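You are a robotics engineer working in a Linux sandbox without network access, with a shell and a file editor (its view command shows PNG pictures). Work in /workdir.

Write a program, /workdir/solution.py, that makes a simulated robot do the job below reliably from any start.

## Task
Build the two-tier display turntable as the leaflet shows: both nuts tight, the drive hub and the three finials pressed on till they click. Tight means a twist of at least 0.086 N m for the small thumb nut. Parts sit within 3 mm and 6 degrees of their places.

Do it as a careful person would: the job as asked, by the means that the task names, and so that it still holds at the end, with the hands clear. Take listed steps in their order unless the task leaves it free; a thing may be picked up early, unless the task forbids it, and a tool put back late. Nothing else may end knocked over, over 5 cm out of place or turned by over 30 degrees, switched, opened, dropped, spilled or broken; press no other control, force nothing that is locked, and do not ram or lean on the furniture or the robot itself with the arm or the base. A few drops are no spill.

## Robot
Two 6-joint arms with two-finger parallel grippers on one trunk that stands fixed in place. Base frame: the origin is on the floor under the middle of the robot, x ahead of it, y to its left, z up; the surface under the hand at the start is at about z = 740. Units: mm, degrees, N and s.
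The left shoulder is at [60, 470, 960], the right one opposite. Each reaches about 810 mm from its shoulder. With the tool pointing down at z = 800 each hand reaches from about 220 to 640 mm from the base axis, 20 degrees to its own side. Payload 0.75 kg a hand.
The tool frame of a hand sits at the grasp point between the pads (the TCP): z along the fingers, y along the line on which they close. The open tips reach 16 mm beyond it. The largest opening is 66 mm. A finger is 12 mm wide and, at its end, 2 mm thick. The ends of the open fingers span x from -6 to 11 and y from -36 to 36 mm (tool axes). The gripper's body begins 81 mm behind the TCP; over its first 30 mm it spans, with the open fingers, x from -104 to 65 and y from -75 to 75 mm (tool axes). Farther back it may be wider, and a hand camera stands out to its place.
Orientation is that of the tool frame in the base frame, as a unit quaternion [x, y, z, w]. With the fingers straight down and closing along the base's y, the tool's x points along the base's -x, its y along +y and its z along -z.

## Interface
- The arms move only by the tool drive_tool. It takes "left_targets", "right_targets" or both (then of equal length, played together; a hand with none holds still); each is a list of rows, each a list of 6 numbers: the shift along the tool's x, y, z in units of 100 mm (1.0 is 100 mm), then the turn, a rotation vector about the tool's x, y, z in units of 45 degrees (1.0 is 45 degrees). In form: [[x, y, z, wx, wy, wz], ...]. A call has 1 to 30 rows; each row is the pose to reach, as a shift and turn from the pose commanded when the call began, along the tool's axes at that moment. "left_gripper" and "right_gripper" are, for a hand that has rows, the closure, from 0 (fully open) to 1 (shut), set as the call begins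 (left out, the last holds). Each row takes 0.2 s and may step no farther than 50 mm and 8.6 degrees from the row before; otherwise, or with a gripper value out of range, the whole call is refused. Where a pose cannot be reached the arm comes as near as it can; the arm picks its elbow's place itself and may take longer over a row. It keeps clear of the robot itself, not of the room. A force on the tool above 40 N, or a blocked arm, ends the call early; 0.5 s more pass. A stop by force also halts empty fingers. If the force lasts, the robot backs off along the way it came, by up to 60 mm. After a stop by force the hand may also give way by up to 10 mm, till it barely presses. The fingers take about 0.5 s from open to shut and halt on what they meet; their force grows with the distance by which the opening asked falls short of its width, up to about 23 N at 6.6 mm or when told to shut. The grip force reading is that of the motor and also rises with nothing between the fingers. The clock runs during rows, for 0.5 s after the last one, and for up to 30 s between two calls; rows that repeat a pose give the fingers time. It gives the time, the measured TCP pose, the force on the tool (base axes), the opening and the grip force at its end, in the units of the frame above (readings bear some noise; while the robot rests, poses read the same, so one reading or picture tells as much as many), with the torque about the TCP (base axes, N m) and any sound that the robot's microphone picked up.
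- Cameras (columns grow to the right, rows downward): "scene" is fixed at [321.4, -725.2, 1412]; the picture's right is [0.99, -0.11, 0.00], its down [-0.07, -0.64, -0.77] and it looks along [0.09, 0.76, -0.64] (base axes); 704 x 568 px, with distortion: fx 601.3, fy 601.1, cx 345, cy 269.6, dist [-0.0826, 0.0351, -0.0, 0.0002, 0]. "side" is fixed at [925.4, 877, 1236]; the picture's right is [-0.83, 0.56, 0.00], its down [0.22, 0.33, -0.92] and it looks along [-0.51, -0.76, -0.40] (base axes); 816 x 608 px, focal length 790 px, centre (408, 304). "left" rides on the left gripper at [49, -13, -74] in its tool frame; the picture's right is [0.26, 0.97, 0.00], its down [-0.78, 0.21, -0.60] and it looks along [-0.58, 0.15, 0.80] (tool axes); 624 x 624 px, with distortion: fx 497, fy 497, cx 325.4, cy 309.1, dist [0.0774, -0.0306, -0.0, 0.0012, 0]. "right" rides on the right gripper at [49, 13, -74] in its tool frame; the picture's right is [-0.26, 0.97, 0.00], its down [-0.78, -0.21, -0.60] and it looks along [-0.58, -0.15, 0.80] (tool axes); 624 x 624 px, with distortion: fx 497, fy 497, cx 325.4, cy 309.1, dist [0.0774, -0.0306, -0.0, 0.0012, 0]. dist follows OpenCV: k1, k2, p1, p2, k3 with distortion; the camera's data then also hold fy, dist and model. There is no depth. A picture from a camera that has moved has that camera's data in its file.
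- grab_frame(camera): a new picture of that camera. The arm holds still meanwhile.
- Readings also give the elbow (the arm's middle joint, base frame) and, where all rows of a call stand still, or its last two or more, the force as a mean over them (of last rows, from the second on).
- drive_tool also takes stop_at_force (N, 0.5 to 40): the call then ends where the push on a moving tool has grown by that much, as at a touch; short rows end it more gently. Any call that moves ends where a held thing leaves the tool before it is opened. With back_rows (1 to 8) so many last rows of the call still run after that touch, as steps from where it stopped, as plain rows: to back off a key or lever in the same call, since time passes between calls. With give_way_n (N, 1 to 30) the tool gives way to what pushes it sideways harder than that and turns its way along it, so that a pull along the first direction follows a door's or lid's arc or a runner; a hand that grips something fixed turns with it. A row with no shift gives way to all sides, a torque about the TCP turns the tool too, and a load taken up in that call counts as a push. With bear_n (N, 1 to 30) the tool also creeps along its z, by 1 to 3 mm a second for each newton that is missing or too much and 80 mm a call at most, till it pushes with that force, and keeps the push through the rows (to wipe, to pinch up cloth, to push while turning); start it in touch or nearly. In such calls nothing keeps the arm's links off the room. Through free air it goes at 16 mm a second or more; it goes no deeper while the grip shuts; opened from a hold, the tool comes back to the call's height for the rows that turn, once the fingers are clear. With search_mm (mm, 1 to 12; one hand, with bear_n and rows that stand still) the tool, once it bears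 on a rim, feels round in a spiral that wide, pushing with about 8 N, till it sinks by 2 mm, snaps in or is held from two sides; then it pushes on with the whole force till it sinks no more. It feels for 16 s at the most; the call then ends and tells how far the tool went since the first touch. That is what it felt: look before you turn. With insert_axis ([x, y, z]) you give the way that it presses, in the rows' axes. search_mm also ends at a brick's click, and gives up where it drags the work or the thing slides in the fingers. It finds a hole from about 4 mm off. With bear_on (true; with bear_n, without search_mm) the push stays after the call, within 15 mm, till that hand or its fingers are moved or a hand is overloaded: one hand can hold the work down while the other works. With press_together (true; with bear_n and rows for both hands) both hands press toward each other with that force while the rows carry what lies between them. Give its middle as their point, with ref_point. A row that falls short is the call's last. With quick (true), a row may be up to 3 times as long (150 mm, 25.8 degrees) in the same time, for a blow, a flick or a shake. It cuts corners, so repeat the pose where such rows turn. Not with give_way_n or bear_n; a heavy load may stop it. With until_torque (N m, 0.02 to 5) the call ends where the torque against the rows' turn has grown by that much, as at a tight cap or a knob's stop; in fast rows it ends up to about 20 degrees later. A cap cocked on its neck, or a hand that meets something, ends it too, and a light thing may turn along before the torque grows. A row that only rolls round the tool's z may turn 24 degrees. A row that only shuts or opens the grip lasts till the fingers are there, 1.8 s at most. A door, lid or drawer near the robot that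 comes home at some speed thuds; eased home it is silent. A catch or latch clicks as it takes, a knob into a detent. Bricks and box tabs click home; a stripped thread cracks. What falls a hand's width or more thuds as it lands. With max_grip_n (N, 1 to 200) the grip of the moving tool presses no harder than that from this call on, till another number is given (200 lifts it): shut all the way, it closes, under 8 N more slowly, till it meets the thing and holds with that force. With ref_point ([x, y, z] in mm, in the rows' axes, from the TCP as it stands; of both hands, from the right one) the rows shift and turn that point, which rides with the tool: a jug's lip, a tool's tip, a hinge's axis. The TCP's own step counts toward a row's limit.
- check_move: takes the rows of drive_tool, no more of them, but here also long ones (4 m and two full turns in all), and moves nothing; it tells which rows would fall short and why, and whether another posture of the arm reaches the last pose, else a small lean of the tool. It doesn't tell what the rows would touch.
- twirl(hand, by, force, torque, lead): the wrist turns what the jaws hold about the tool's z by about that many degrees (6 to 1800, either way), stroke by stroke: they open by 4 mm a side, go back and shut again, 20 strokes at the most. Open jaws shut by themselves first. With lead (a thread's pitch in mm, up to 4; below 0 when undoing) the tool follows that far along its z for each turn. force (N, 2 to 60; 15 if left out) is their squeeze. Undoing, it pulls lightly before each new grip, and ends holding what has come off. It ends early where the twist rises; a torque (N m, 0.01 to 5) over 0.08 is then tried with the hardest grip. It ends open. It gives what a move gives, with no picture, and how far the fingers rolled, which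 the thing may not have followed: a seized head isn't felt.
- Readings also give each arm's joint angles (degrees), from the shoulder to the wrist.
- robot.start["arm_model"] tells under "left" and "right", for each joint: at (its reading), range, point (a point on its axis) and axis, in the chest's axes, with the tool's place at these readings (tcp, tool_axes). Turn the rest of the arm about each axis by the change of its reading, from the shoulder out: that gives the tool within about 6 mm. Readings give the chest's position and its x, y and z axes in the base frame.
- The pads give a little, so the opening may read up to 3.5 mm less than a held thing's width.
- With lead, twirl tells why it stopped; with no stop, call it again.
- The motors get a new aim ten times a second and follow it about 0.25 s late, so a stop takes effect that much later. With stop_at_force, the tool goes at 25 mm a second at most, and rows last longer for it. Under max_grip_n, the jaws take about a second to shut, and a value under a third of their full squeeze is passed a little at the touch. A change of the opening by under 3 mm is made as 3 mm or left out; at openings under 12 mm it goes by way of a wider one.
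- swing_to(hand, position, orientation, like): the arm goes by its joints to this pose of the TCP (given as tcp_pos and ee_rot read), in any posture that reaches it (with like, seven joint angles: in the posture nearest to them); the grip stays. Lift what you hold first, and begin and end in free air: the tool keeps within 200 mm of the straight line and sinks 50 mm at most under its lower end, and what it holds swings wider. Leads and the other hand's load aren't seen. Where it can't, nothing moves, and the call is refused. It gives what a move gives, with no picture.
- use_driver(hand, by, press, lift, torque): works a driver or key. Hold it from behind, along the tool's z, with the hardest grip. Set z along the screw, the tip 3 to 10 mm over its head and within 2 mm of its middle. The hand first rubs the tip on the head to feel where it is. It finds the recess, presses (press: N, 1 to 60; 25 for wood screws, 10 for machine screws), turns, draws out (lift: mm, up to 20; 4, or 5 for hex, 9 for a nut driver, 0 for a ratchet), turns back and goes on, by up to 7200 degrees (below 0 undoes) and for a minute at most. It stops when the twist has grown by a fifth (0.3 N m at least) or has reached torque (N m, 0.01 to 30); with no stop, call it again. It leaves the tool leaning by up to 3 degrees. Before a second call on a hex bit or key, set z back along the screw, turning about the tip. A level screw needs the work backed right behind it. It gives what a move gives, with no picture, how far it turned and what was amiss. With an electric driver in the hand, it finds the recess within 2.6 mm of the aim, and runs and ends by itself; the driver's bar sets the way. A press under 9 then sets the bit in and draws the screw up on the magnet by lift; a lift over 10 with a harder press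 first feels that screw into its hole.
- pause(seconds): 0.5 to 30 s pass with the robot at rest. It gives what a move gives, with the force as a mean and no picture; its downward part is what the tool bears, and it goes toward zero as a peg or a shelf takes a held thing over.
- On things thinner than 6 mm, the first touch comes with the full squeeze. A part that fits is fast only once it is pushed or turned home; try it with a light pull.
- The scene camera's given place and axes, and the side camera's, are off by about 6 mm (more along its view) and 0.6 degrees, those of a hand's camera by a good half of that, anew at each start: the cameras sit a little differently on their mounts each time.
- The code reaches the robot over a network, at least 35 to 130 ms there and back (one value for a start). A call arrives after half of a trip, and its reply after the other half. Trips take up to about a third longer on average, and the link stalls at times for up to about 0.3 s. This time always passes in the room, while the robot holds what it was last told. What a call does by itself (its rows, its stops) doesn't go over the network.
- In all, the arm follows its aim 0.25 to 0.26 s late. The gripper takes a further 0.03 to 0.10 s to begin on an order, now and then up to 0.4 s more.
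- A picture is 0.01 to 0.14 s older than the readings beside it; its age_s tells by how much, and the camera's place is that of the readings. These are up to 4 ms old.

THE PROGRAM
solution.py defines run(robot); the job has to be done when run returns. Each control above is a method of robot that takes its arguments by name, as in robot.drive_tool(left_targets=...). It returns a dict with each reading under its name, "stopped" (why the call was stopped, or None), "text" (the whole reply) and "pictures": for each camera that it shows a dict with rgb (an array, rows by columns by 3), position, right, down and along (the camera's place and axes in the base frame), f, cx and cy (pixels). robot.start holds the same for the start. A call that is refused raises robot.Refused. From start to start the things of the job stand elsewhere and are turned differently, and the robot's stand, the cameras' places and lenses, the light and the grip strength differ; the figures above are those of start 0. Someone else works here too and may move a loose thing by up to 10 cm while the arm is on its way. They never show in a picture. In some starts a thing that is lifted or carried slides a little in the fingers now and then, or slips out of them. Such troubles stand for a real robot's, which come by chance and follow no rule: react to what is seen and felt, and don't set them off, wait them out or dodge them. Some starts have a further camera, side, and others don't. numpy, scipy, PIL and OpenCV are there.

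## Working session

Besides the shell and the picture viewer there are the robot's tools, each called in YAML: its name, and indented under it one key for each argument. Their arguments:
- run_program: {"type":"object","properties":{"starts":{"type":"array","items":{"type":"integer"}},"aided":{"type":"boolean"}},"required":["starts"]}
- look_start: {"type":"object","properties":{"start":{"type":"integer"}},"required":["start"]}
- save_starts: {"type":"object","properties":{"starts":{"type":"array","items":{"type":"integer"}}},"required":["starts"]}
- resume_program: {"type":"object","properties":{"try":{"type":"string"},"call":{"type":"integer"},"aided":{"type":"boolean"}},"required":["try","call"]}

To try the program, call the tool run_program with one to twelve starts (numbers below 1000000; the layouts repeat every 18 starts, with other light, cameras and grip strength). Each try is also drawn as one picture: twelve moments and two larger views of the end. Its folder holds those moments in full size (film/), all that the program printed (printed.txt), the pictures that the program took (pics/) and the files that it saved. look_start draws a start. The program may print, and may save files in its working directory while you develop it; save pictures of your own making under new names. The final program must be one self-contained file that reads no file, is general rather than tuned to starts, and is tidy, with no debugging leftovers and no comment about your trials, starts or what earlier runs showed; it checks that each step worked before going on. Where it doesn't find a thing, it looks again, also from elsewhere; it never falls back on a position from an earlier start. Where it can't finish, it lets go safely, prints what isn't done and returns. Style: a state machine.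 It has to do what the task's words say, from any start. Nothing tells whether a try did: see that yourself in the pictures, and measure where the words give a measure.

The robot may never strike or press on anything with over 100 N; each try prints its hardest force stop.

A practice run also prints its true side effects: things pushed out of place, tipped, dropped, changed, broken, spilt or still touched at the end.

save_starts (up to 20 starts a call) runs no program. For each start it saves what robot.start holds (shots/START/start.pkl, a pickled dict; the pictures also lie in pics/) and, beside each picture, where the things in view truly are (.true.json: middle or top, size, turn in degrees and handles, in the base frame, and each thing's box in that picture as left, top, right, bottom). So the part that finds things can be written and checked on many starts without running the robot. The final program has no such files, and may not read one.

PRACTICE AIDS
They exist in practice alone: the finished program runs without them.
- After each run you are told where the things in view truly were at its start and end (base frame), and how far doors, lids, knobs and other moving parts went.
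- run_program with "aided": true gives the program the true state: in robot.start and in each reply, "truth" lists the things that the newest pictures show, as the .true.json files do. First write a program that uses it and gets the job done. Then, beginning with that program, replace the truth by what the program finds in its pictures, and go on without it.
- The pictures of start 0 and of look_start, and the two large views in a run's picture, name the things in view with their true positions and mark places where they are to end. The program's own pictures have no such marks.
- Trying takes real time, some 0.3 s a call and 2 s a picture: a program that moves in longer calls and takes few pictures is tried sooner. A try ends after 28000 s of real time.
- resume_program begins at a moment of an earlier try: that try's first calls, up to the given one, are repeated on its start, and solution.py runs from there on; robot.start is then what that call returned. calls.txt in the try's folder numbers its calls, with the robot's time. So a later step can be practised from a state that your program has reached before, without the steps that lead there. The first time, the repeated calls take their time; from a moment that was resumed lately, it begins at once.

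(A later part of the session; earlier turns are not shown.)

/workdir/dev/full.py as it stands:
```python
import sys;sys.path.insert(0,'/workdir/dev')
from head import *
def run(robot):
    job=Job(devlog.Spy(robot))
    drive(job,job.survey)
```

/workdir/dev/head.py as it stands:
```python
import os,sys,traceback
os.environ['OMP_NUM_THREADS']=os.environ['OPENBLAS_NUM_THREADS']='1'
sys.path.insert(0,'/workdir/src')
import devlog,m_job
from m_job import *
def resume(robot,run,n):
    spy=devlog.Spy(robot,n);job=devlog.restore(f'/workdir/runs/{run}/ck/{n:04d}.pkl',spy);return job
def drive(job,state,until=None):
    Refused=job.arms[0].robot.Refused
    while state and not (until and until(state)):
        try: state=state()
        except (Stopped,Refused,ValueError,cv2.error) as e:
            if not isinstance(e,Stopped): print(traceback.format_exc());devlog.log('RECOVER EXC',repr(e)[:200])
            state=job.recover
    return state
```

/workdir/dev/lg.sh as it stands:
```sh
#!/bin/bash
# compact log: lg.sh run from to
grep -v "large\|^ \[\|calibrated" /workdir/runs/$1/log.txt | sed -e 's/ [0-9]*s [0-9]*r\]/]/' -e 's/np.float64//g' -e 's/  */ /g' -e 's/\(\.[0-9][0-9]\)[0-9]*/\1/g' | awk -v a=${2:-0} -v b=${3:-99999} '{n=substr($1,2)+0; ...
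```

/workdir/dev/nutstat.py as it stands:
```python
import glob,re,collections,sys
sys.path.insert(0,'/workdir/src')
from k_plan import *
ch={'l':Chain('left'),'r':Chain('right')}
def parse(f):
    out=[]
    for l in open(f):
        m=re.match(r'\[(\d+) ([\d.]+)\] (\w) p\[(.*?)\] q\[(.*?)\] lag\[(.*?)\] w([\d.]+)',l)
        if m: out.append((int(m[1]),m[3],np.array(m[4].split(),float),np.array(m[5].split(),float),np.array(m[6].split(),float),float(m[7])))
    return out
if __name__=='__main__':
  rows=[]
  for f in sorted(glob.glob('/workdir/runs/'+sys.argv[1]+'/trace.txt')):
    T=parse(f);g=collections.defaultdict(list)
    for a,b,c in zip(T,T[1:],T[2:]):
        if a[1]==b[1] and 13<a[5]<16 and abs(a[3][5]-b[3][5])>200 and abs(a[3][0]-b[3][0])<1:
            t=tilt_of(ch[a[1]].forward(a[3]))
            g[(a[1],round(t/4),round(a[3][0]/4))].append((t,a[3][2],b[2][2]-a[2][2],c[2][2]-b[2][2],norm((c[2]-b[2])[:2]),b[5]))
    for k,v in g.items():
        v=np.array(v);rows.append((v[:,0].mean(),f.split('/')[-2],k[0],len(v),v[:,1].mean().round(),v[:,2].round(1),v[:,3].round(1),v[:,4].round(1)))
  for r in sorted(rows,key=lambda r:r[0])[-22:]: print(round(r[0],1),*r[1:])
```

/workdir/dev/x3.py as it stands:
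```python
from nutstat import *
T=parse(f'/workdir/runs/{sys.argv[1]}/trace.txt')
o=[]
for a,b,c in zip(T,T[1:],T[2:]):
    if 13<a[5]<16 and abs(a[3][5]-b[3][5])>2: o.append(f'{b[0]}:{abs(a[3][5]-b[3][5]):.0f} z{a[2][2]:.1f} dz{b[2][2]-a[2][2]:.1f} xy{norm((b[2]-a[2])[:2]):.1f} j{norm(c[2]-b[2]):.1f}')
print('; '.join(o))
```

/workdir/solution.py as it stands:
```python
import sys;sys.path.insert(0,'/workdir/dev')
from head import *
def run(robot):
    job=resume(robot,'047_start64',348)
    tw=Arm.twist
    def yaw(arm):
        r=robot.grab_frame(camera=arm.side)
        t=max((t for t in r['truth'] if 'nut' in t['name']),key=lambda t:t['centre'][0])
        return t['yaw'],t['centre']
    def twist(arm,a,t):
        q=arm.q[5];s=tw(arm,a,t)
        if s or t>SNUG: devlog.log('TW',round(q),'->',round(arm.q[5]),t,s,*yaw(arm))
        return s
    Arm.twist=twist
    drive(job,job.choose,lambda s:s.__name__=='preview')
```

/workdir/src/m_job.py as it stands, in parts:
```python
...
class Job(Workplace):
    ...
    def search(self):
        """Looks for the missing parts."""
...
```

resume_program:
  try: "047_start64"
  call: 348
  aided: true

```text
start 64: the program ran to its end; ended at 1225 s after 491 calls; force stops 0; side effects: none; picture: runs/050_start64/film.png
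truly, at the start (base frame, mm): green gear motor middle [618.0, -157.0, 767.0], turned -173.0 degrees; roller bracket middle [367.0, 336.0, 766.0], turned 125.0 degrees; orange roller middle [365.0, -165.0, 762.0], turned 173.0 degrees; roller bracket middle [479.0, 364.0, 766.0], turned 119.0 degrees; orange roller middle [365.0, -223.0, 762.0], turned 173.0 degrees; roller bracket middle [551.0, 118.0, 766.0], turned 107.0 degrees; orange roller middle [365.0, -281.0, 762.0], turned 173.0 degrees; roller bracket middle [410.0, 390.0, 766.0], turned -123.0 degrees; orange roller middle [365.0, -339.0, 762.0], turned 173.0 degrees; black platter middle [530.0, 235.0, 771.0], turned -90.0 degrees; pillar middle [505.0, -160.0, 788.0], turned -90.0 degrees; pillar middle [505.0, -210.0, 788.0], turned -90.0 degrees; pillar middle [505.0, -260.0, 788.0], turned -90.0 degrees; white upper tier middle [595.0, -320.0, 771.0], turned -90.0 degrees; small thumb nut middle [367.0, -12.0, 755.0], turned -119.0 degrees; small thumb nut middle [611.0, -59.0, 755.0], turned 69.0 degrees
truly, at the end (base frame, mm): green gear motor middle [489.0, -36.0, 779.0], turned -91.0 degrees; roller bracket middle [367.0, 336.0, 766.0], turned 125.0 degrees; orange roller middle [365.0, -165.0, 762.0], turned -94.0 degrees; roller bracket middle [479.0, 364.0, 766.0], turned 119.0 degrees; orange roller middle [365.0, -223.0, 762.0], turned -94.0 degrees; roller bracket middle [551.0, 118.0, 766.0], turned 107.0 degrees; orange roller middle [365.0, -281.0, 762.0], turned -94.0 degrees; roller bracket middle [410.0, 390.0, 766.0], turned -123.0 degrees; orange roller middle [365.0, -339.0, 762.0], turned -94.0 degrees; black platter middle [530.0, 235.0, 771.0], turned -90.0 degrees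; pillar middle [505.0, -160.0, 788.0], turned -90.0 degrees; pillar middle [505.0, -210.0, 788.0], turned -90.0 degrees; pillar middle [505.0, -260.0, 788.0], turned -90.0 degrees; white upper tier middle [595.0, -320.0, 771.0], turned -90.0 degrees; small thumb nut middle [460.0, -24.0, 787.0], turned -130.0 degrees; small thumb nut middle [518.0, -25.0, 787.0], turned 53.0 degrees
```

```bash
cd /workdir; grep -E "TW|gauge" runs/050_start64/log.txt | cut -c1-120; grep -c stroke runs/050_start64/log.txt; python dev/x3.py 050_start64
```

```text
[350 583s 4r] gauge nut 0.58 115 [-0.33 -0.31  5.4 ] [-1.06  0.62 -0.  ]
[360 597s 20r] TW -24 -> 17 0.055 True 29.0 [518.0, -25.0, 791.0]
[366 605s 30r] TW -24 -> 3 0.092 False 5.0 [518.0, -25.0, 791.0]
[368 610s 38r] TW 3 -> 31 0.145 False -21.0 [518.0, -25.0, 791.0]
[370 614s 45r] TW 31 -> 58 0.145 False -50.0 [518.0, -25.0, 791.0]
[384 632s 64r] TW -24 -> 24 0.055 True -88.0 [518.0, -25.0, 791.0]
[396 646s 77r] TW -24 -> 4 0.092 False -105.0 [518.0, -25.0, 791.0]
[398 650s 84r] TW 4 -> 31 0.145 False -130.0 [519.0, -25.0, 791.0]
[407 665s 100r] TW -24 -> 21 0.055 True -174.0 [518.0, -25.0, 791.0]
[417 677s 112r] TW -24 -> 3 0.092 False 150.0 [519.0, -24.0, 791.0]
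[419 681s 119r] TW 3 -> 31 0.145 False 123.0 [519.0, -24.0, 791.0]
[421 686s 126r] TW 31 -> 58 0.145 False 95.0 [519.0, -24.0, 790.0]
[452 733s 176r] TW -24 -> 20 0.055 True -83.0 [518.0, -25.0, 791.0]
[460 743s 188r] TW -24 -> 4 0.092 False -104.0 [518.0, -25.0, 790.0]
[462 748s 195r] TW 4 -> 31 0.145 False -130.0 [518.0, -25.0, 790.0]
[464 752s 202r] TW 31 -> 58 0.145 False -158.0 [518.0, -25.0, 790.0]
[478 769s 219r] TW -24 -> 8 0.055 True -180.0 [518.0, -25.0, 790.0]
[488 782s 232r] TW -25 -> 3 0.092 False 151.0 [518.0, -25.0, 790.0]
[490 786s 238r] TW 3 -> 30 0.145 False 123.0 [518.0, -25.0, 790.0]
[492 790s 245r] TW 30 -> 58 0.145 False 95.0 [518.0, -25.0, 791.0]
[501 803s 260r] TW -24 -> 21 0.055 True 60.0 [518.0, -25.0, 790.0]
[508 812s 270r] TW -24 -> 3 0.092 False 40.0 [518.0, -25.0, 790.0]
[510 816s 277r] TW 3 -> 30 0.145 False 14.0 [518.0, -25.0, 790.0]
[512 819s 282r] TW 30 -> 57 0.145 False -14.0 [518.0, -25.0, 790.0]
[519 832s 298r] TW -24 -> 29 0.055 True -57.0 [518.0, -25.0, 790.0]
[525 840s 308r] TW -25 -> 3 0.092 False -83.0 [518.0, -25.0, 789.0]
[527 844s 314r] TW 3 -> 30 0.145 False -108.0 [518.0, -25.0, 789.0]
[529 849s 321r] TW 30 -> 57 0.145 False -133.0 [518.0, -25.0, 789.0]
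[548 886s 366r] TW -24 -> 20 0.055 True 25.0 [518.0, -25.0, 789.0]
[558 898s 379r] TW -24 -> 3 0.092 False 5.0 [518.0, -25.0, 789.0]
[560 902s 385r] TW 3 -> 31 0.145 False -22.0 [518.0, -25.0, 789.0]
[562 905s 391r] TW 31 -> 58 0.145 False -50.0 [518.0, -25.0, 789.0]
[569 917s 405r] TW -24 -> 22 0.055 True -85.0 [518.0, -25.0, 789.0]
[576 925s 416r] TW -24 -> 4 0.092 False -105.0 [518.0, -25.0, 789.0]
[578 929s 422r] TW 4 -> 31 0.145 False -130.0 [518.0, -25.0, 789.0]
[580 934s 430r] TW 31 -> 58 0.145 False -158.0 [518.0, -24.0, 789.0]
[596 953s 449r] TW -24 -> 17 0.055 True 172.0 [518.0, -24.0, 789.0]
[606 965s 462r] TW -24 -> 3 0.092 False 150.0 [519.0, -24.0, 788.0]
[608 969s 469r] TW 3 -> 30 0.145 False 123.0 [519.0, -24.0, 789.0]
[610 974s 476r] TW 30 -> 58 0.145 False 95.0 [518.0, -25.0, 788.0]
[618 986s 491r] TW -24 -> 23 0.055 True 58.0 [518.0, -25.0, 788.0]
[624 994s 501r] TW -24 -> 4 0.092 False 39.0 [518.0, -25.0, 788.0]
[626 998s 507r] TW 4 -> 31 0.145 False 13.0 [518.0, -25.0, 788.0]
[628 1002s 514r] TW 31 -> 58 0.145 False -15.0 [518.0, -25.0, 788.0]
[635 1015s 538r] TW -24 -> 21 0.055 True -48.0 [518.0, -25.0, 788.0]
[645 1026s 554r] TW -24 -> 3 0.092 False -68.0 [518.0, -25.0, 788.0]
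[647 1030s 561r] TW 3 -> 31 0.145 False -94.0 [518.0, -25.0, 789.0]
[649 1034s 568r] TW 31 -> 58 0.145 False -122.0 [518.0, -25.0, 788.0]
[657 1048s 584r] TW -24 -> 26 0.055 True -162.0 [518.0, -25.0, 788.0]
[662 1055s 592r] TW -25 -> 2 0.092 False 174.0 [518.0, -25.0, 788.0]
[664 1060s 599r] TW 2 -> 30 0.145 False 156.0 [518.0, -25.0, 788.0]
[666 1064s 605r] TW 30 -> 57 0.145 False 130.0 [518.0, -25.0, 788.0]
[681 1090s 643r] TW -24 -> 19 0.055 True 26.0 [518.0, -26.0, 789.0]
[688 1100s 654r] TW -24 -> 4 0.092 False 5.0 [518.0, -25.0, 787.0]
[690 1104s 660r] TW 4 -> 31 0.145 False -22.0 [518.0, -25.0, 787.0]
[692 1108s 667r] TW 31 -> 59 0.145 False -50.0 [518.0, -25.0, 787.0]
[700 1122s 684r] TW -24 -> 33 0.055 True -97.0 [518.0, -25.0, 787.0]
[706 1130s 693r] TW -24 -> 4 0.092 False -131.0 [518.0, -25.0, 787.0]
[708 1134s 699r] TW 4 -> 31 0.145 False -165.0 [518.0, -25.0, 787.0]
[710 1137s 704r] TW 31 -> 58 0.145 False 167.0 [518.0, -25.0, 787.0]
[723 1162s 737r] TW -24 -> 14 0.055 True 67.0 [518.0, -25.0, 787.0]
[731 1173s 753r] TW -24 -> -7 0.092 True 59.0 [517.0, -25.0, 787.0]
[733 1178s 762r] TW -7 -> 21 0.145 False 58.0 [518.0, -25.0, 787.0]
[736 1181s 768r] TW 21 -> 26 0.145 True 57.0 [518.0, -25.0, 787.0]
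[744 1192s 785r] TW -24 -> 2 0.092 True 55.0 [518.0, -25.0, 787.0]
[746 1197s 794r] TW 2 -> 29 0.145 False 55.0 [518.0, -25.0, 787.0]
[749 1200s 801r] TW 29 -> 33 0.145 True 54.0 [518.0, -25.0, 787.0]
[758 1211s 817r] TW -24 -> -2 0.092 True 53.0 [518.0, -25.0, 787.0]
[760 1215s 825r] TW -2 -> 25 0.145 False 53.0 [518.0, -25.0, 787.0]
[763 1218s 832r] TW 25 -> 32 0.145 True 53.0 [518.0, -25.0, 787.0]
[768 1222s 836r] gauge nut 0.61 110 [-0.53 -0.09  1.59] [-1.27 -0.09 -0.  ]
[770 1225s 838r] gauge nut 0.69 99 [-0.13  0.35  0.9 ] [ 1.29  0.03 -0.  ]
40
359:41 z805.7 dz-0.2 xy0.2 j0.5; 366:27 z805.4 dz0.4 xy0.4 j0.1; 368:27 z805.9 dz0.6 xy0.2 j0.3; 370:27 z806.6 dz0.4 xy0.1 j2.8; 383:49 z804.1 dz0.7 xy0.5 j0.3; 396:27 z806.7 dz0.3 xy1.3 j0.4; 398:27 z806.9 dz0.5 xy1.1 j1.1; 406:45 z805.3 dz0.3 xy0.1 j0.0; 417:27 z805.1 dz-0.7 xy0.2 j0.1; 419:28 z804.4 dz0.4 xy0.1 j0.4; 421:28 z804.6 dz0.2 xy0.2 j1.2; 428:69 z806.0 dz1.4 xy1.5 j1.7; 438:69 z806.2 dz0.2 xy1.6 j1.4; 451:45 z806.4 dz0.6 xy2.6 j0.1; 460:27 z804.5 dz0.3 xy0.4 j0.3; 462:27 z804.9 dz0.1 xy0.6 j0.1; 464:27 z805.0 dz0.5 xy0.7 j1.0; 477:31 z803.6 dz-0.8 xy0.8 j0.1; 488:27 z803.6 dz-0.3 xy0.1 j0.3; 490:27 z803.5 dz-0.3 xy0.2 j0.2; 492:28 z803.3 dz1.7 xy0.5 j0.8; 500:45 z804.6 dz0.5 xy1.1 j0.1; 508:27 z805.2 dz1.0 xy0.8 j0.2; 510:27 z806.2 dz0.5 xy0.4 j0.1; 512:27 z806.6 dz0.3 xy0.5 j1.4; 518:53 z803.9 dz0.3 xy0.3 j0.5; 525:27 z805.0 dz0.4 xy0.1 j0.1; 527:27 z805.5 dz0.0 xy0.1 j0.2; 529:27 z805.7 dz0.6 xy0.6 j0.1; 535:69 z804.3 dz0.8 xy0.9 j0.4; 540:69 z804.9 dz1.2 xy0.4 j0.6; 547:44 z803.2 dz0.6 xy0.6 j0.1; 558:27 z803.0 dz0.9 xy0.5 j0.1; 560:27 z804.0 dz1.0 xy0.6 j0.1; 562:27 z804.9 dz0.2 xy0.1 j3.2; 568:46 z803.3 dz1.1 xy0.9 j0.3; 576:27 z803.8 dz0.7 xy0.3 j0.1; 578:27 z804.5 dz0.1 xy0.6 j0.1; 580:28 z804.6 dz1.2 xy0.3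 j0.8; 595:41 z803.4 dz0.1 xy0.6 j0.3; 606:27 z802.8 dz-0.3 xy0.2 j0.1; 608:27 z802.6 dz0.0 xy0.1 j0.4; 610:27 z802.6 dz0.3 xy0.2 j0.1; 617:47 z802.6 dz0.8 xy0.8 j0.0; 624:28 z803.7 dz-0.5 xy0.8 j0.1; 626:27 z803.1 dz0.7 xy0.9 j0.0; 628:27 z803.8 dz-0.3 xy1.0 j0.0; 634:45 z802.8 dz-0.5 xy0.6 j0.1; 645:27 z803.1 dz0.3 xy0.9 j0.3; 647:27 z803.6 dz0.5 xy1.0 j0.2; 649:27 z804.3 dz-0.1 xy0.6 j0.3; 656:50 z802.3 dz0.7 xy1.0 j0.1; 662:28 z802.7 dz0.2 xy0.4 j0.2; 664:27 z802.9 dz0.1 xy0.3 j0.1; 666:27 z803.0 dz0.2 xy0.4 j1.2; 672:70 z803.6 dz0.3 xy0.4 j1.1; 680:43 z801.9 dz0.9 xy0.8 j0.4; 688:28 z802.9 dz0.2 xy0.6 j0.2; 690:27 z803.3 dz0.2 xy0.4 j0.1; 692:27 z803.5 dz0.1 xy0.5 j0.8; 699:58 z801.9 dz0.3 xy0.8 j0.1; 706:28 z801.5 dz0.4 xy0.2 j0.2; 708:27 z802.0 dz0.2 xy0.3 j0.2; 710:27 z802.3 dz0.4 xy0.2 j0.5; 715:69 z802.6 dz0.8 xy0.4 j0.9; 722:38 z801.9 dz0.8 xy0.3 j0.2; 730:18 z801.9 dz0.3 xy0.3 j0.1; 733:27 z802.0 dz0.0 xy0.4 j0.1; 735:5 z801.9 dz0.1 xy0.4 j0.0; 743:26 z801.8 dz0.3 xy0.2 j0.1; 746:27 z802.1 dz-0.1 xy0.4 j0.1; 748:5 z802.0 dz-0.3 xy0.7 j0.1; 757:22 z801.7 dz-0.1 xy0.0 j0.0; 760:27 z801.6 dz0.8 xy0.6 j0.1; 762:7 z802.3 dz0.4 xy0.7 j0.1
```

```bash
cd /workdir; cp dev/full.py solution.py; bash dev/lg.sh 047_start54 355 535 | cut -c1-250 | grep -v "relocate\|grip at"; python - <<'E'
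import cv2,glob,numpy as np
fs=sorted(glob.glob('/workdir/runs/047_start54/dbg/*blocked*'))
ims=[cv2.resize(cv2.imread(f)[60:360,170:470],(400,400)) for f in fs];ims+=[0*ims[0]]*(-len(ims)%4)
cv2.imwrite('/tmp/a.png',np.vstack([np.hstack(ims[i:i+4]) for i in range(0,len(ims),4)]))
E
```

```text
[358] anchor base 0.64 532 [ 0.15 -0.01 0.15 -0.27 -0.32 -0.23]
[358] gauge nut 0.59 77 [ 0.26 -0.34 0.11] [0.76 0.62 0. ]
[358] plan nut [ 578. -366. 746.] right to [456. 71. 779.] True costs 5.9 6.5 tilt 44
 step 32.0 [32.19 0.75]; step 16.9 [16.68 0.73];
 creep 0.0 [9.47 1.73]; creep 0 [1.09 1.54]; creep 0 [-0.34 1.23];
[368] gripped 14.2 15.1
[374] held 0.85 [ 0.09 0.2 -0.07 -0.05 1.53 0.05]
[374] anchor base 0.77 687 [ 0.86 0.34 0.23 -0.12 0.16 -0.12]
 step 21.7 [21.61 1.27]; step 15.7 [15.19 0.42];
[377] held 0.83 [ 0.16 0.03 -0.27 -0.02 -0.2 0.02]
[377] anchor base 0.74 599 [ 0.03 -0.13 -0.08 -0.12 0.14 0.1 ]
 step 12.7 [12.24 0.44]; creep 0.0 [6.55 0.76]; creep 0 [6.37 0.37]; creep 2.5 [5.64 0.96]; creep 5.0 [5.54 0.88]; creep 7.5 [5.23 0.78];
[383] inserted [8.93 0.78]
[383] BLOCKED 8.9
 creep 0.0 [3.06 1.57]; creep 2.5 [-3.71 0.43];
[389] held 0.54 [ 0.66 -0.54 -1.06 -0.36 1.04 0.37]
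[389] anchor base 0.76 661 [ 0.03 -0.11 0.41 -0.11 0.15 0.17]
 step 21.7 [20.76 0.75]; step 15.7 [15.2 0.99];
[393] held 0.94 [-1.8 0.43 1.19 0.85 4.08 -0.99]
[393] anchor base 0.74 604 [-0.11 -0.2 0.14 -0.1 0.07 0.15]
 step 12.7 [14.02 0.66]; creep 0.0 [6.72 0.33]; creep 0 [6.49 0.83]; creep 2.5 [6.45 0.94]; creep 5.0 [6.2 1.07]; creep 7.5 [5.93 0.81];
[401] inserted [9.63 0.81]
[401] BLOCKED 9.6
 creep 0.0 [-0.25 0.32];
[406] held 0.79 [-0.61 0.18 0.98 0.88 0.36 -1.1 ]
[406] anchor base 0.76 708 [ 0.27 0.91 0.15 -0.12 0.17 -0.27]
 step 21.7 [21.87 0.61]; step 15.7 [15.39 0.8 ];
[410] held 0.85 [-0.39 -0.27 0.78 0.3 0.39 -0.35]
[410] anchor base 0.73 640 [ 0.22 0.08 0.34 -0.07 0.15 0.04]
 step 12.7 [11.16 0.54]; creep 0.0 [6. 0.45]; creep 0 [5.92 0.73]; creep 2.5 [5.81 0.76]; creep 5.0 [5.81 0.8 ]; creep 7.5 [5.66 0.9 ];
[416] inserted [9.36 1.8 ]
[416] BLOCKED 9.4
 creep 0.0 [-0.67 0.47];
[421] held 0.78 [-0.53 -0.18 0.97 0.55 0. -0.71]
[421] anchor base 0.76 719 [-0.14 -0.18 0.27 -0.12 0.18 -0.07]
 step 21.7 [22.6 1.27]; step 15.7 [17.06 0.81];
[425] held 0.79 [ 0.41 -0.05 -0.91 0.26 0.59 -0.28]
[425] anchor base 0.74 655 [ 0.07 -0.04 0.34 -0.07 0.09 0.08]
 step 12.7 [12.98 0.34]; creep 0.0 [6.21 0.35]; creep 0 [6.21 0.49]; creep 2.5 [6.42 1.19]; creep 5.0 [6.4 1.14]; creep 7.5 [6.27 1.39];
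[431] inserted [9.97 0.66]
[431] BLOCKED 10.0
 creep 0.0 [-0.89 1.17];
[435] PUT BACK 4
[438] held 0.75 [ 0.11 0.17 -0.49 -0.13 0.38 0.21]
 step 11 [9.62 2.01]; step 5 [4.05 0.89];
[441] held 0.71 [ 0.24 0.01 -0.33 -0.34 -0.54 0.4 ]
 step 2 [1.65 0.49]; creep 0.0 [0.12 1.26];
[443] inserted [-0.68 1.26]
[448] plan nut [ 578. -367. 745.] right to [457. 71. 779.] True costs 8.9 7.9 tilt 41
 step 32.0 [31.91 0.42]; step 16.7 [16.04 1.07];
 creep 0.0 [7.88 0.99]; creep 0 [1.05 0.5 ]; creep 0 [1.13 0.54];
[459] gripped 13.8 15.1
[465] held 0.75 [ 1.11 0.28 -0.97 -0.04 -1.89 0.04]
[465] anchor base 0.76 709 [-0.04 0.18 0.04 -0.1 0.17 -0.08]
 step 21.7 [21.38 0.71]; step 15.7 [15.25 0.36];
[468] held 0.85 [-0.1 0.03 -0.03 0.41 2.25 -0.46]
[468] anchor base 0.72 620 [ 0.3 0.1 0.21 -0.02 0.05 0.19]
 step 12.7 [12.55 0.79]; again [13.22 0.27]; creep 0.0 [7.17 1.42]; creep 0 [7.12 1.24]; creep 2.5 [6.98 0.75]; creep 5.0 [6.83 1.01]; creep 7.5 [6.89 1.54];
[477] inserted [10.59 1.54]
[477] BLOCKED 10.6
 creep 0.0 [0.98 1.12]; creep 0 [0.03 1.96];
[485] held 0.79 [-0.66 0.33 1.24 1.35 1.36 -1.6 ]
[485] anchor base 0.76 705 [-0.18 -0.26 0.32 -0.11 0.17 -0.17]
 step 21.7 [21.62 0.57]; step 15.7 [16.48 0.97];
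[489] held 0.83 [-0.52 -0.38 1.04 0.15 -0.02 -0.19]
[489] anchor base 0.74 645 [ 0.12 0.17 0.4 -0.09 0.14 0.05]
 step 12.7 [12.2 0.73]; again [12.69 0.65]; creep 0.0 [6.04 0.37]; creep 0 [5.58 0.86]; creep 2.5 [5.55 0.95]; creep 5.0 [5.25 1.03]; creep 7.5 [5.03 1.1 ];
[498] inserted [8.73 1.1 ]
[498] BLOCKED 8.7
 creep 0.0 [-0.62 0.42];
[503] held 0.78 [-1.1 -0.3 0.98 -0.12 1.6 0.28]
[503] anchor base 0.76 724 [ 0.13 0.03 0.35 -0.11 0.15 -0.08]
 step 21.7 [22.2 0.58]; step 15.7 [15.67 1.09];
[507] held 0.73 [ 0.35 -0.11 -0.87 0.28 0.7 -0.32]
[507] anchor base 0.74 652 [-0.15 0.02 0.34 -0.07 0.11 0.06]
 step 12.7 [12.24 0.74]; again [11.97 0.25]; creep 0.0 [6.71 0.52]; creep 0 [6.4 1.65]; creep 2.5 [6.4 1.65]; creep 5.0 [6.35 1.37]; creep 7.5 [6.33 1.24];
[514] inserted [10.03 1.72]
[514] BLOCKED 10.0
 creep 0.0 [0.54 1.04];
[519] held 0.77 [-0.47 -0.04 0.96 -0. -0.34 -0.03]
[519] anchor base 0.76 710 [-0.03 -0.2 0.23 -0.11 0.19 -0.07]
 step 21.7 [22.65 1.05]; step 15.7 [17.61 1.52];
[523] held 0.75 [ 0.08 -0.1 -0.37 0.24 0.67 -0.26]
[523] anchor base 0.72 690 [-0.22 -0.22 0.02 -0.1 0.17 0.06]
 step 12.7 [12.04 0.62]; creep 0.0 [5.95 0.87]; creep 0 [3.96 1.01]; creep 0 [1.28 1.14]; creep 0 [0.69 1.26];
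[528] inserted [4.39 1.74]
[534] anchor base 0.72 832 [-0.54 -0.46 -0. 0.03 0.03 0.35]
[534] gauge nut 0.36 114 [0.05 0.29 4.31] [-1.21 0.36 0. ]
```

View /tmp/a.png

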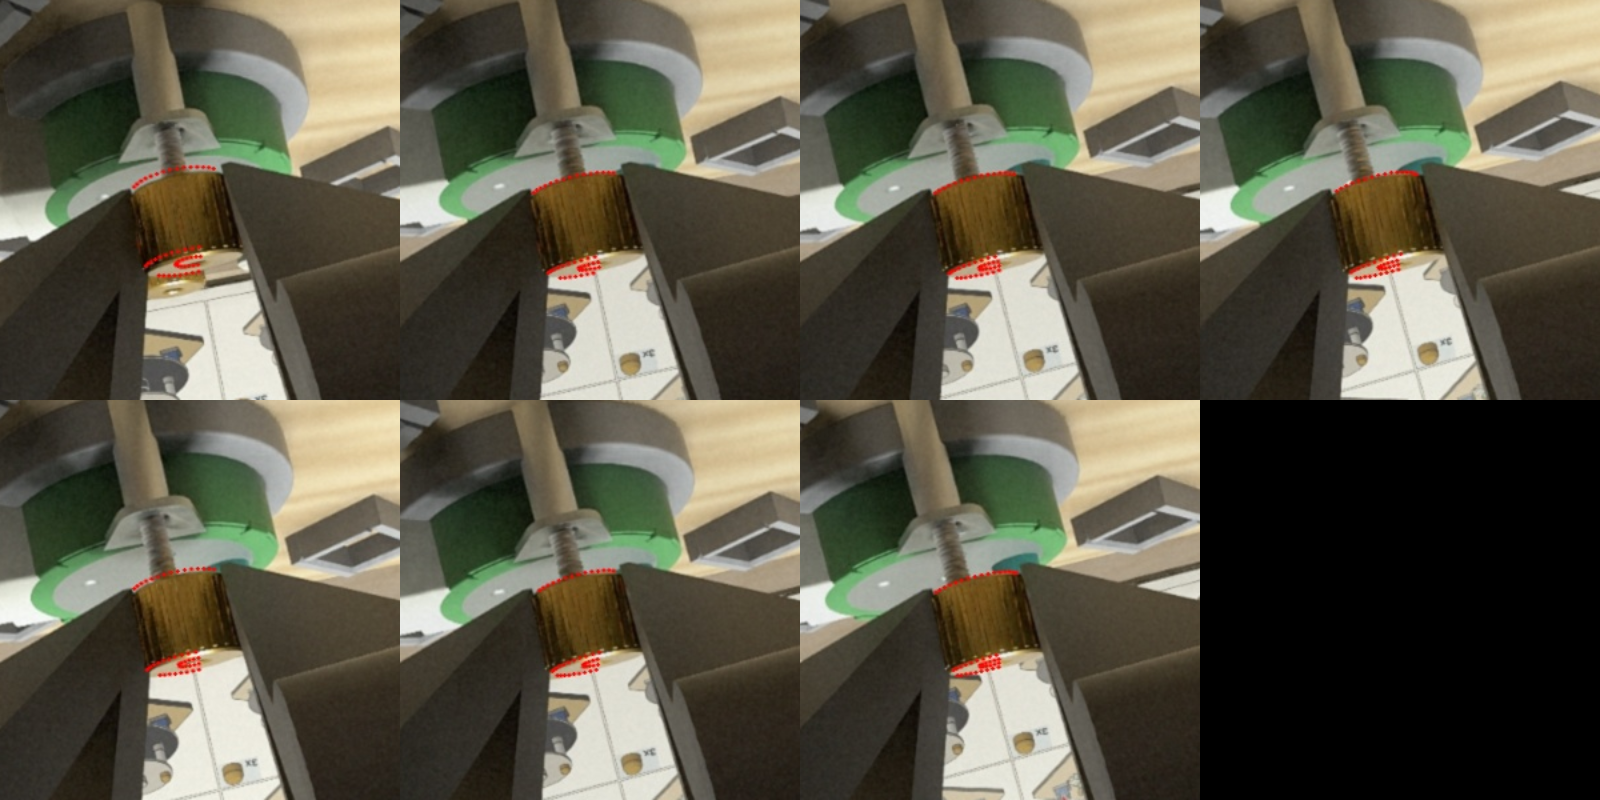

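```bash
cd /workdir; cat solution.py; cat > /tmp/s.py <<'E'
import glob,re,collections
c=collections.defaultdict(list)
for f in sorted(glob.glob('/workdir/runs/03[4-9]*/log.txt')+glob.glob('/workdir/runs/04*/log.txt')):
    cur=None
    for l in open(f):
        m=re.search(r'plan (\w+) .* (True|False) costs .* tilt (\d+)',l)
        if m: cur=(m[1],int(m[3])//15*15) if m[2]=='True' else None
        if cur and 'gripped' in l: c[cur].append(0)
        if cur and 'BLOCKED' in l and c[cur]: c[cur][-1]+=1
for k in sorted(c): print(k,len(c[k]),[x for x in c[k] if x])
E
python /tmp/s.py; grep -n "def slant" -A4 src/g_world.py
```

```text
import sys;sys.path.insert(0,'/workdir/dev')
from head import *
def run(robot):
    job=Job(devlog.Spy(robot))
    drive(job,job.survey)
('bracket', 0) 160 [1]
('bracket', 15) 19 []
('bracket', 30) 2 [2]
('bracket', 45) 4 []
('finial', 0) 74 []
('finial', 15) 14 []
('finial', 30) 46 []
('finial', 45) 5 []
('hub', 0) 36 []
('hub', 15) 6 []
('hub', 30) 4 []
('motor', 0) 37 [1, 1]
('motor', 15) 18 []
('motor', 30) 2 []
('nut', 0) 70 [1, 1, 1, 1, 1, 4]
('nut', 15) 16 [1]
('nut', 30) 22 [3, 4, 3]
('nut', 45) 4 [1]
('pillar', 0) 22 []
('pillar', 15) 60 []
('pillar', 30) 47 [1]
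('pillar', 45) 6 []
('platter', 0) 45 []
('platter', 15) 2 []
('roller', 0) 67 []
('roller', 15) 76 [4, 2, 1]
('roller', 30) 40 [1, 2, 1]
('tier', 0) 30 [2, 1]
('tier', 15) 2 []
('tier', 30) 6 []
('tier', 45) 7 []
181:def slant(arm, poses):
182-    """The angle between the camera's axis and the vertical."""
183-    return np.degrees(np.arccos(np.clip(-poses[..., 2, :3] @ arm.mount[:3, 2], -1, 1)))
```

run_program:
  starts: [69,70,71,72,73,74,75,82]

```text
start 69: the program ran to its end; ended at 1707 s after 1268 calls; force stops 0; side effects: none; picture: runs/051_start69/film.png
truly, at the start (base frame, mm): green gear motor middle [648.0, 285.0, 767.0], turned 76.0 degrees; roller bracket middle [620.0, 201.0, 766.0], turned 159.0 degrees; orange roller middle [365.0, 35.0, 762.0], turned 177.0 degrees; roller bracket middle [477.0, 570.0, 766.0], turned -96.0 degrees; orange roller middle [365.0, -23.0, 762.0], turned 177.0 degrees; roller bracket middle [353.0, 254.0, 766.0], turned 11.0 degrees; orange roller middle [365.0, -81.0, 762.0], turned 177.0 degrees; roller bracket middle [288.0, 488.0, 766.0], turned -96.0 degrees; orange roller middle [365.0, -139.0, 762.0], turned 177.0 degrees; black platter middle [530.0, 435.0, 771.0], turned -90.0 degrees; pillar middle [505.0, 40.0, 788.0], turned -90.0 degrees; pillar middle [505.0, -10.0, 788.0], turned -90.0 degrees; pillar middle [505.0, -60.0, 788.0], turned -90.0 degrees; white upper tier middle [595.0, -120.0, 771.0], turned -90.0 degrees; small thumb nut middle [641.0, 151.0, 755.0], turned -70.0 degrees; small thumb nut middle [376.0, -177.0, 755.0], turned 77.0 degrees
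truly, at the end (base frame, mm): green gear motor middle [490.0, 165.0, 779.0], turned -90.0 degrees; roller bracket middle [538.0, 143.0, 778.0], turned 135.0 degrees; orange roller middle [442.0, 142.0, 791.0], turned -44.0 degrees; roller bracket middle [442.0, 142.0, 778.0], turned -135.0 degrees; orange roller middle [539.0, 239.0, 791.0], turned -45.0 degrees; roller bracket middle [538.0, 238.0, 778.0], turned 45.0 degrees; orange roller middle [539.0, 142.0, 791.0], turned 49.0 degrees; roller bracket middle [442.0, 238.0, 778.0], turned -45.0 degrees; orange roller middle [441.0, 238.0, 791.0], turned 45.0 degrees; black platter middle [491.0, 190.0, 813.0], turned -120.0 degrees; pillar middle [446.0, 164.0, 848.0], turned -76.0 degrees; pillar middle [536.0, 164.0, 848.0], turned -71.0 degrees; pillar middle [491.0, 242.0, 848.0], turned -54.0 degrees; white upper tier middle [491.0, 190.0, 883.0], turned 0.0 degrees; small thumb nut middle [461.0, 176.0, 787.0], turned 1.0 degrees; small thumb nut middle [519.0, 176.0, 787.0], turned 138.0 degrees
Done: all parts are in place, both nuts withstood 0.092 N m, and 4 parts clicked.

start 70: the program ran to its end; ended at 1625 s after 1245 calls; force stops 0; side effects: none; picture: runs/051_start70/film.png
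truly, at the start (base frame, mm): green gear motor middle [523.0, -259.0, 762.0], turned -82.0 degrees; roller bracket middle [344.0, 513.0, 766.0], turned 169.0 degrees; orange roller middle [365.0, 35.0, 762.0], turned 175.0 degrees; roller bracket middle [429.0, 335.0, 766.0], turned -178.0 degrees; orange roller middle [365.0, -23.0, 762.0], turned 175.0 degrees; roller bracket middle [473.0, 318.0, 766.0], turned 49.0 degrees; orange roller middle [365.0, -81.0, 762.0], turned 175.0 degrees; roller bracket middle [320.0, 334.0, 766.0], turned 101.0 degrees; orange roller middle [365.0, -139.0, 762.0], turned 175.0 degrees; black platter middle [528.0, 524.0, 767.0], turned -111.0 degrees; pillar middle [505.0, 40.0, 788.0], turned -90.0 degrees; pillar middle [505.0, -10.0, 788.0], turned -90.0 degrees; pillar middle [505.0, -60.0, 788.0], turned -90.0 degrees; white upper tier middle [595.0, -120.0, 771.0], turned -90.0 degrees; small thumb nut middle [328.0, 233.0, 755.0], turned -22.0 degrees; small thumb nut middle [475.0, 57.0, 755.0], turned -83.0 degrees
truly, at the end (base frame, mm): green gear motor middle [491.0, 165.0, 779.0], turned -90.0 degrees; roller bracket middle [538.0, 143.0, 778.0], turned -45.0 degrees; orange roller middle [442.0, 142.0, 791.0], turned -45.0 degrees; roller bracket middle [538.0, 239.0, 778.0], turned -135.0 degrees; orange roller middle [538.0, 239.0, 791.0], turned -45.0 degrees; roller bracket middle [443.0, 142.0, 778.0], turned 45.0 degrees; orange roller middle [443.0, 238.0, 791.0], turned -135.0 degrees; roller bracket middle [442.0, 239.0, 778.0], turned 135.0 degrees; orange roller middle [538.0, 142.0, 791.0], turned -135.0 degrees; black platter middle [492.0, 191.0, 813.0], turned -121.0 degrees; pillar middle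 [446.0, 166.0, 848.0], turned -73.0 degrees; pillar middle [493.0, 243.0, 848.0], turned -71.0 degrees; pillar middle [536.0, 164.0, 848.0], turned -56.0 degrees; white upper tier middle [492.0, 191.0, 883.0], turned -1.0 degrees; small thumb nut middle [461.0, 176.0, 787.0], turned -3.0 degrees; small thumb nut middle [519.0, 176.0, 787.0], turned -62.0 degrees
Done: all parts are in place, both nuts withstood 0.092 N m, and 4 parts clicked.

start 71: the program ran to its end; ended at 1473 s after 1151 calls; force stops 0; side effects: none; picture: runs/051_start71/film.png
truly, at the start (base frame, mm): green gear motor middle [435.0, -130.0, 767.0], turned 15.0 degrees; roller bracket middle [336.0, 449.0, 766.0], turned -171.0 degrees; orange roller middle [365.0, 135.0, 762.0], turned -155.0 degrees; roller bracket middle [299.0, 232.0, 766.0], turned -119.0 degrees; orange roller middle [365.0, 77.0, 762.0], turned -154.0 degrees; roller bracket middle [492.0, 413.0, 766.0], turned -73.0 degrees; orange roller middle [365.0, 19.0, 762.0], turned -154.0 degrees; roller bracket middle [331.0, 660.0, 766.0], turned -72.0 degrees; orange roller middle [365.0, -39.0, 762.0], turned -154.0 degrees; black platter middle [530.0, 606.0, 769.0], turned 109.0 degrees; pillar middle [505.0, 140.0, 788.0], turned -90.0 degrees; pillar middle [505.0, 90.0, 788.0], turned -90.0 degrees; pillar middle [505.0, 40.0, 788.0], turned -90.0 degrees; white upper tier middle [595.0, -20.0, 771.0], turned -90.0 degrees; small thumb nut middle [314.0, -35.0, 755.0], turned -122.0 degrees; small thumb nut middle [617.0, -112.0, 755.0], turned -66.0 degrees
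truly, at the end (base frame, mm): green gear motor middle [489.0, 266.0, 779.0], turned -90.0 degrees; roller bracket middle [537.0, 338.0, 778.0], turned -135.0 degrees; orange roller middle [538.0, 243.0, 791.0], turned -138.0 degrees; roller bracket middle [538.0, 243.0, 778.0], turned -45.0 degrees; orange roller middle [538.0, 339.0, 791.0], turned -45.0 degrees; roller bracket middle [442.0, 243.0, 778.0], turned -135.0 degrees; orange roller middle [442.0, 243.0, 791.0], turned -45.0 degrees; roller bracket middle [441.0, 339.0, 778.0], turned -45.0 degrees; orange roller middle [442.0, 338.0, 791.0], turned -135.0 degrees; black platter middle [490.0, 291.0, 813.0], turned 118.0 degrees; pillar middle [445.0, 267.0, 848.0], turned -88.0 degrees; pillar middle [535.0, 264.0, 848.0], turned -64.0 degrees; pillar middle [492.0, 343.0, 848.0], turned -64.0 degrees; white upper tier middle [491.0, 292.0, 883.0], turned -2.0 degrees; small thumb nut middle [518.0, 277.0, 787.0], turned -93.0 degrees; small thumb nut middle [460.0, 277.0, 787.0], turned 74.0 degrees
Done: all parts are in place, both nuts withstood 0.092 N m, and 4 parts clicked.

start 72: the program ran to its end; ended at 1873 s after 1357 calls; force stops 0; side effects: none; picture: runs/051_start72/film.png
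truly, at the start (base frame, mm): green gear motor middle [626.0, -85.0, 767.0], turned -101.0 degrees; roller bracket middle [300.0, 208.0, 766.0], turned 138.0 degrees; orange roller middle [365.0, -65.0, 762.0], turned -179.0 degrees; roller bracket middle [361.0, 23.0, 766.0], turned 29.0 degrees; orange roller middle [365.0, -123.0, 762.0], turned -179.0 degrees; roller bracket middle [311.0, 502.0, 766.0], turned 119.0 degrees; orange roller middle [365.0, -181.0, 762.0], turned -179.0 degrees; roller bracket middle [342.0, 236.0, 766.0], turned 29.0 degrees; orange roller middle [365.0, -239.0, 762.0], turned -179.0 degrees; black platter middle [523.0, 445.0, 766.0], turned -32.0 degrees; pillar middle [505.0, -60.0, 788.0], turned -90.0 degrees; pillar middle [505.0, -110.0, 788.0], turned -90.0 degrees; pillar middle [505.0, -160.0, 788.0], turned -90.0 degrees; white upper tier middle [595.0, -220.0, 771.0], turned -90.0 degrees; small thumb nut middle [287.0, 130.0, 755.0], turned 142.0 degrees; small thumb nut middle [587.0, -358.0, 747.0], turned 173.0 degrees
truly, at the end (base frame, mm): green gear motor middle [489.0, 65.0, 779.0], turned -90.0 degrees; roller bracket middle [537.0, 139.0, 778.0], turned -135.0 degrees; orange roller middle [442.0, 138.0, 791.0], turned -144.0 degrees; roller bracket middle [538.0, 43.0, 778.0], turned 135.0 degrees; orange roller middle [537.0, 139.0, 791.0], turned -45.0 degrees; roller bracket middle [441.0, 139.0, 778.0], turned 135.0 degrees; orange roller middle [538.0, 42.0, 791.0], turned 45.0 degrees; roller bracket middle [441.0, 43.0, 778.0], turned 45.0 degrees; orange roller middle [441.0, 43.0, 791.0], turned -45.0 degrees; black platter middle [489.0, 90.0, 813.0], turned -119.0 degrees; pillar middle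 [488.0, 142.0, 848.0], turned -74.0 degrees; pillar middle [445.0, 64.0, 848.0], turned -62.0 degrees; pillar middle [534.0, 65.0, 848.0], turned -161.0 degrees; white upper tier middle [489.0, 90.0, 883.0], turned 0.0 degrees; small thumb nut middle [518.0, 77.0, 787.0], turned -55.0 degrees; small thumb nut middle [460.0, 77.0, 787.0], turned -10.0 degrees
A pressed part has popped loose, and is pressed again.
Done: all parts are in place, both nuts withstood 0.092 N m, and 4 parts clicked.

start 73: the program ran to its end; ended at 1574 s after 1206 calls; force stops 0; side effects: none; picture: runs/051_start73/film.png
truly, at the start (base frame, mm): green gear motor middle [310.0, 14.0, 767.0], turned 179.0 degrees; roller bracket middle [357.0, 77.0, 766.0], turned 162.0 degrees; orange roller middle [365.0, -65.0, 762.0], turned 6.0 degrees; roller bracket middle [295.0, 329.0, 766.0], turned -164.0 degrees; orange roller middle [365.0, -123.0, 762.0], turned 6.0 degrees; roller bracket middle [296.0, 425.0, 766.0], turned -82.0 degrees; orange roller middle [365.0, -181.0, 762.0], turned 6.0 degrees; roller bracket middle [344.0, 252.0, 766.0], turned -143.0 degrees; orange roller middle [365.0, -239.0, 762.0], turned 6.0 degrees; black platter middle [517.0, 432.0, 767.0], turned -13.0 degrees; pillar middle [505.0, -60.0, 788.0], turned -90.0 degrees; pillar middle [505.0, -110.0, 788.0], turned -90.0 degrees; pillar middle [505.0, -160.0, 788.0], turned -90.0 degrees; white upper tier middle [595.0, -220.0, 771.0], turned -90.0 degrees; small thumb nut middle [436.0, -326.0, 755.0], turned -45.0 degrees; small thumb nut middle [543.0, -317.0, 755.0], turned -23.0 degrees
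truly, at the end (base frame, mm): green gear motor middle [489.0, 66.0, 779.0], turned -90.0 degrees; roller bracket middle [538.0, 43.0, 778.0], turned 135.0 degrees; orange roller middle [442.0, 139.0, 791.0], turned 128.0 degrees; roller bracket middle [441.0, 43.0, 778.0], turned -135.0 degrees; orange roller middle [538.0, 43.0, 791.0], turned 78.0 degrees; roller bracket middle [441.0, 139.0, 778.0], turned -45.0 degrees; orange roller middle [538.0, 139.0, 791.0], turned -45.0 degrees; roller bracket middle [538.0, 139.0, 778.0], turned -135.0 degrees; orange roller middle [442.0, 44.0, 791.0], turned 135.0 degrees; black platter middle [490.0, 92.0, 813.0], turned -118.0 degrees; pillar middle [489.0, 144.0, 848.0], turned -68.0 degrees; pillar middle [446.0, 65.0, 848.0], turned -73.0 degrees; pillar middle [536.0, 67.0, 848.0], turned -165.0 degrees; white upper tier middle [490.0, 92.0, 883.0], turned 2.0 degrees; small thumb nut middle [518.0, 77.0, 787.0], turned -143.0 degrees; small thumb nut middle [460.0, 77.0, 787.0], turned 85.0 degrees
Done: all parts are in place, both nuts withstood 0.092 N m, and 4 parts clicked.

start 74: the program ran to its end; ended at 1634 s after 1229 calls; force stops 0; side effects: none; picture: runs/051_start74/film.png
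truly, at the start (base frame, mm): green gear motor middle [540.0, -36.0, 767.0], turned -90.0 degrees; roller bracket middle [242.0, 32.0, 766.0], turned 30.0 degrees; orange roller middle [315.0, -15.0, 762.0], turned 174.0 degrees; roller bracket middle [340.0, 509.0, 766.0], turned -2.0 degrees; orange roller middle [315.0, -73.0, 762.0], turned 174.0 degrees; roller bracket middle [271.0, 388.0, 766.0], turned -174.0 degrees; orange roller middle [315.0, -131.0, 762.0], turned 174.0 degrees; roller bracket middle [307.0, 288.0, 766.0], turned 88.0 degrees; orange roller middle [315.0, -189.0, 762.0], turned 174.0 degrees; black platter middle [534.0, 397.0, 771.0], turned 158.0 degrees; pillar middle [455.0, -10.0, 788.0], turned -90.0 degrees; pillar middle [455.0, -60.0, 788.0], turned -90.0 degrees; pillar middle [455.0, -110.0, 788.0], turned -90.0 degrees; white upper tier middle [545.0, -170.0, 771.0], turned -90.0 degrees; small thumb nut middle [376.0, 11.0, 755.0], turned 146.0 degrees; small thumb nut middle [391.0, -22.0, 755.0], turned 8.0 degrees
truly, at the end (base frame, mm): green gear motor middle [440.0, 115.0, 779.0], turned -90.0 degrees; roller bracket middle [392.0, 92.0, 778.0], turned 45.0 degrees; orange roller middle [489.0, 187.0, 791.0], turned -45.0 degrees; roller bracket middle [489.0, 188.0, 778.0], turned -135.0 degrees; orange roller middle [489.0, 91.0, 791.0], turned -138.0 degrees; roller bracket middle [392.0, 188.0, 778.0], turned 135.0 degrees; orange roller middle [392.0, 187.0, 791.0], turned 45.0 degrees; roller bracket middle [489.0, 92.0, 778.0], turned 135.0 degrees; orange roller middle [392.0, 92.0, 791.0], turned -45.0 degrees; black platter middle [441.0, 140.0, 813.0], turned 119.0 degrees; pillar middle [442.0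, 191.0, 848.0], turned -77.0 degrees; pillar middle [486.0, 113.0, 848.0], turned -78.0 degrees; pillar middle [396.0, 114.0, 848.0], turned -90.0 degrees; white upper tier middle [441.0, 139.0, 883.0], turned -1.0 degrees; small thumb nut middle [469.0, 126.0, 787.0], turned 132.0 degrees; small thumb nut middle [411.0, 126.0, 787.0], turned 7.0 degrees
Done: all parts are in place, both nuts withstood 0.092 N m, and 4 parts clicked.

start 75: the program ran to its end; ended at 1664 s after 1300 calls; force stops 0; side effects: none; picture: runs/051_start75/film.png
truly, at the start (base frame, mm): green gear motor middle [644.0, 144.0, 767.0], turned 69.0 degrees; roller bracket middle [316.0, 148.0, 766.0], turned -68.0 degrees; orange roller middle [365.0, -15.0, 762.0], turned -178.0 degrees; roller bracket middle [297.0, 478.0, 766.0], turned 58.0 degrees; orange roller middle [365.0, -73.0, 762.0], turned -178.0 degrees; roller bracket middle [410.0, 597.0, 749.0], turned 5.0 degrees; orange roller middle [365.0, -131.0, 762.0], turned -178.0 degrees; roller bracket middle [395.0, 306.0, 766.0], turned 173.0 degrees; orange roller middle [365.0, -189.0, 762.0], turned -178.0 degrees; black platter middle [564.0, 464.0, 768.0], turned 142.0 degrees; pillar middle [505.0, -10.0, 788.0], turned -90.0 degrees; pillar middle [505.0, -60.0, 788.0], turned -90.0 degrees; pillar middle [505.0, -110.0, 788.0], turned -90.0 degrees; white upper tier middle [595.0, -170.0, 771.0], turned -90.0 degrees; small thumb nut middle [463.0, -31.0, 755.0], turned -156.0 degrees; small thumb nut middle [360.0, 151.0, 755.0], turned 19.0 degrees
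truly, at the end (base frame, mm): green gear motor middle [489.0, 115.0, 779.0], turned -90.0 degrees; roller bracket middle [539.0, 188.0, 778.0], turned -135.0 degrees; orange roller middle [539.0, 188.0, 791.0], turned -44.0 degrees; roller bracket middle [441.0, 93.0, 778.0], turned 45.0 degrees; orange roller middle [443.0, 188.0, 791.0], turned -136.0 degrees; roller bracket middle [538.0, 92.0, 778.0], turned 135.0 degrees; orange roller middle [539.0, 91.0, 791.0], turned -135.0 degrees; roller bracket middle [442.0, 189.0, 778.0], turned 135.0 degrees; orange roller middle [441.0, 93.0, 791.0], turned -44.0 degrees; black platter middle [491.0, 140.0, 813.0], turned 120.0 degrees; pillar middle [491.0, 192.0, 848.0], turned -63.0 degrees; pillar middle [536.0, 114.0, 848.0], turned -85.0 degrees; pillar middle [446.0, 114.0, 848.0], turned -107.0 degrees; white upper tier middle [492.0, 140.0, 883.0], turned 0.0 degrees; small thumb nut middle [518.0, 126.0, 787.0], turned -121.0 degrees; small thumb nut middle [461.0, 126.0, 787.0], turned 37.0 degrees
Done: all parts are in place, both nuts withstood 0.092 N m, and 4 parts clicked.

start 82: the program ran to its end; ended at 579 s after 316 calls; force stops 0; side effects: none; picture: runs/051_start82/film.png
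truly, at the start (base frame, mm): green gear motor middle [618.0, -157.0, 767.0], turned -173.0 degrees; roller bracket middle [367.0, 336.0, 766.0], turned 125.0 degrees; orange roller middle [365.0, -165.0, 762.0], turned 173.0 degrees; roller bracket middle [479.0, 364.0, 766.0], turned 119.0 degrees; orange roller middle [365.0, -223.0, 762.0], turned 173.0 degrees; roller bracket middle [551.0, 118.0, 766.0], turned 107.0 degrees; orange roller middle [365.0, -281.0, 762.0], turned 173.0 degrees; roller bracket middle [410.0, 390.0, 766.0], turned -123.0 degrees; orange roller middle [365.0, -339.0, 762.0], turned 173.0 degrees; black platter middle [530.0, 235.0, 771.0], turned -90.0 degrees; pillar middle [505.0, -160.0, 788.0], turned -90.0 degrees; pillar middle [505.0, -210.0, 788.0], turned -90.0 degrees; pillar middle [505.0, -260.0, 788.0], turned -90.0 degrees; white upper tier middle [595.0, -320.0, 771.0], turned -90.0 degrees; small thumb nut middle [367.0, -12.0, 755.0], turned -119.0 degrees; small thumb nut middle [611.0, -59.0, 755.0], turned 69.0 degrees
truly, at the end (base frame, mm): green gear motor middle [489.0, -36.0, 779.0], turned -90.0 degrees; roller bracket middle [367.0, 336.0, 766.0], turned 125.0 degrees; orange roller middle [365.0, -165.0, 762.0], turned -96.0 degrees; roller bracket middle [479.0, 364.0, 766.0], turned 119.0 degrees; orange roller middle [365.0, -223.0, 762.0], turned -96.0 degrees; roller bracket middle [551.0, 118.0, 766.0], turned 107.0 degrees; orange roller middle [365.0, -281.0, 762.0], turned -96.0 degrees; roller bracket middle [410.0, 390.0, 766.0], turned -123.0 degrees; orange roller middle [365.0, -339.0, 762.0], turned -96.0 degrees; black platter middle [530.0, 235.0, 771.0], turned -90.0 degrees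; pillar middle [505.0, -160.0, 788.0], turned -90.0 degrees; pillar middle [505.0, -210.0, 788.0], turned -90.0 degrees; pillar middle [505.0, -260.0, 788.0], turned -90.0 degrees; white upper tier middle [595.0, -320.0, 771.0], turned -90.0 degrees; small thumb nut middle [461.0, -25.0, 787.0], turned -133.0 degrees; small thumb nut middle [611.0, -59.0, 755.0], turned 69.0 degrees
Not done: 1 of 2 nut parts are not in place and fast.
Not done: 1 of 1 hub parts are not in place and fast.
Not done: 4 of 4 bracket parts are not in place and fast.
Not done: 4 of 4 roller parts are not in place and fast.
Not done: 1 of 1 platter parts are not in place and fast.
Not done: 3 of 3 pillar parts are not in place and fast.
Not done: 1 of 1 tier parts are not in place and fast.
Not done: 3 of 3 finial parts are not in place and fast.
```

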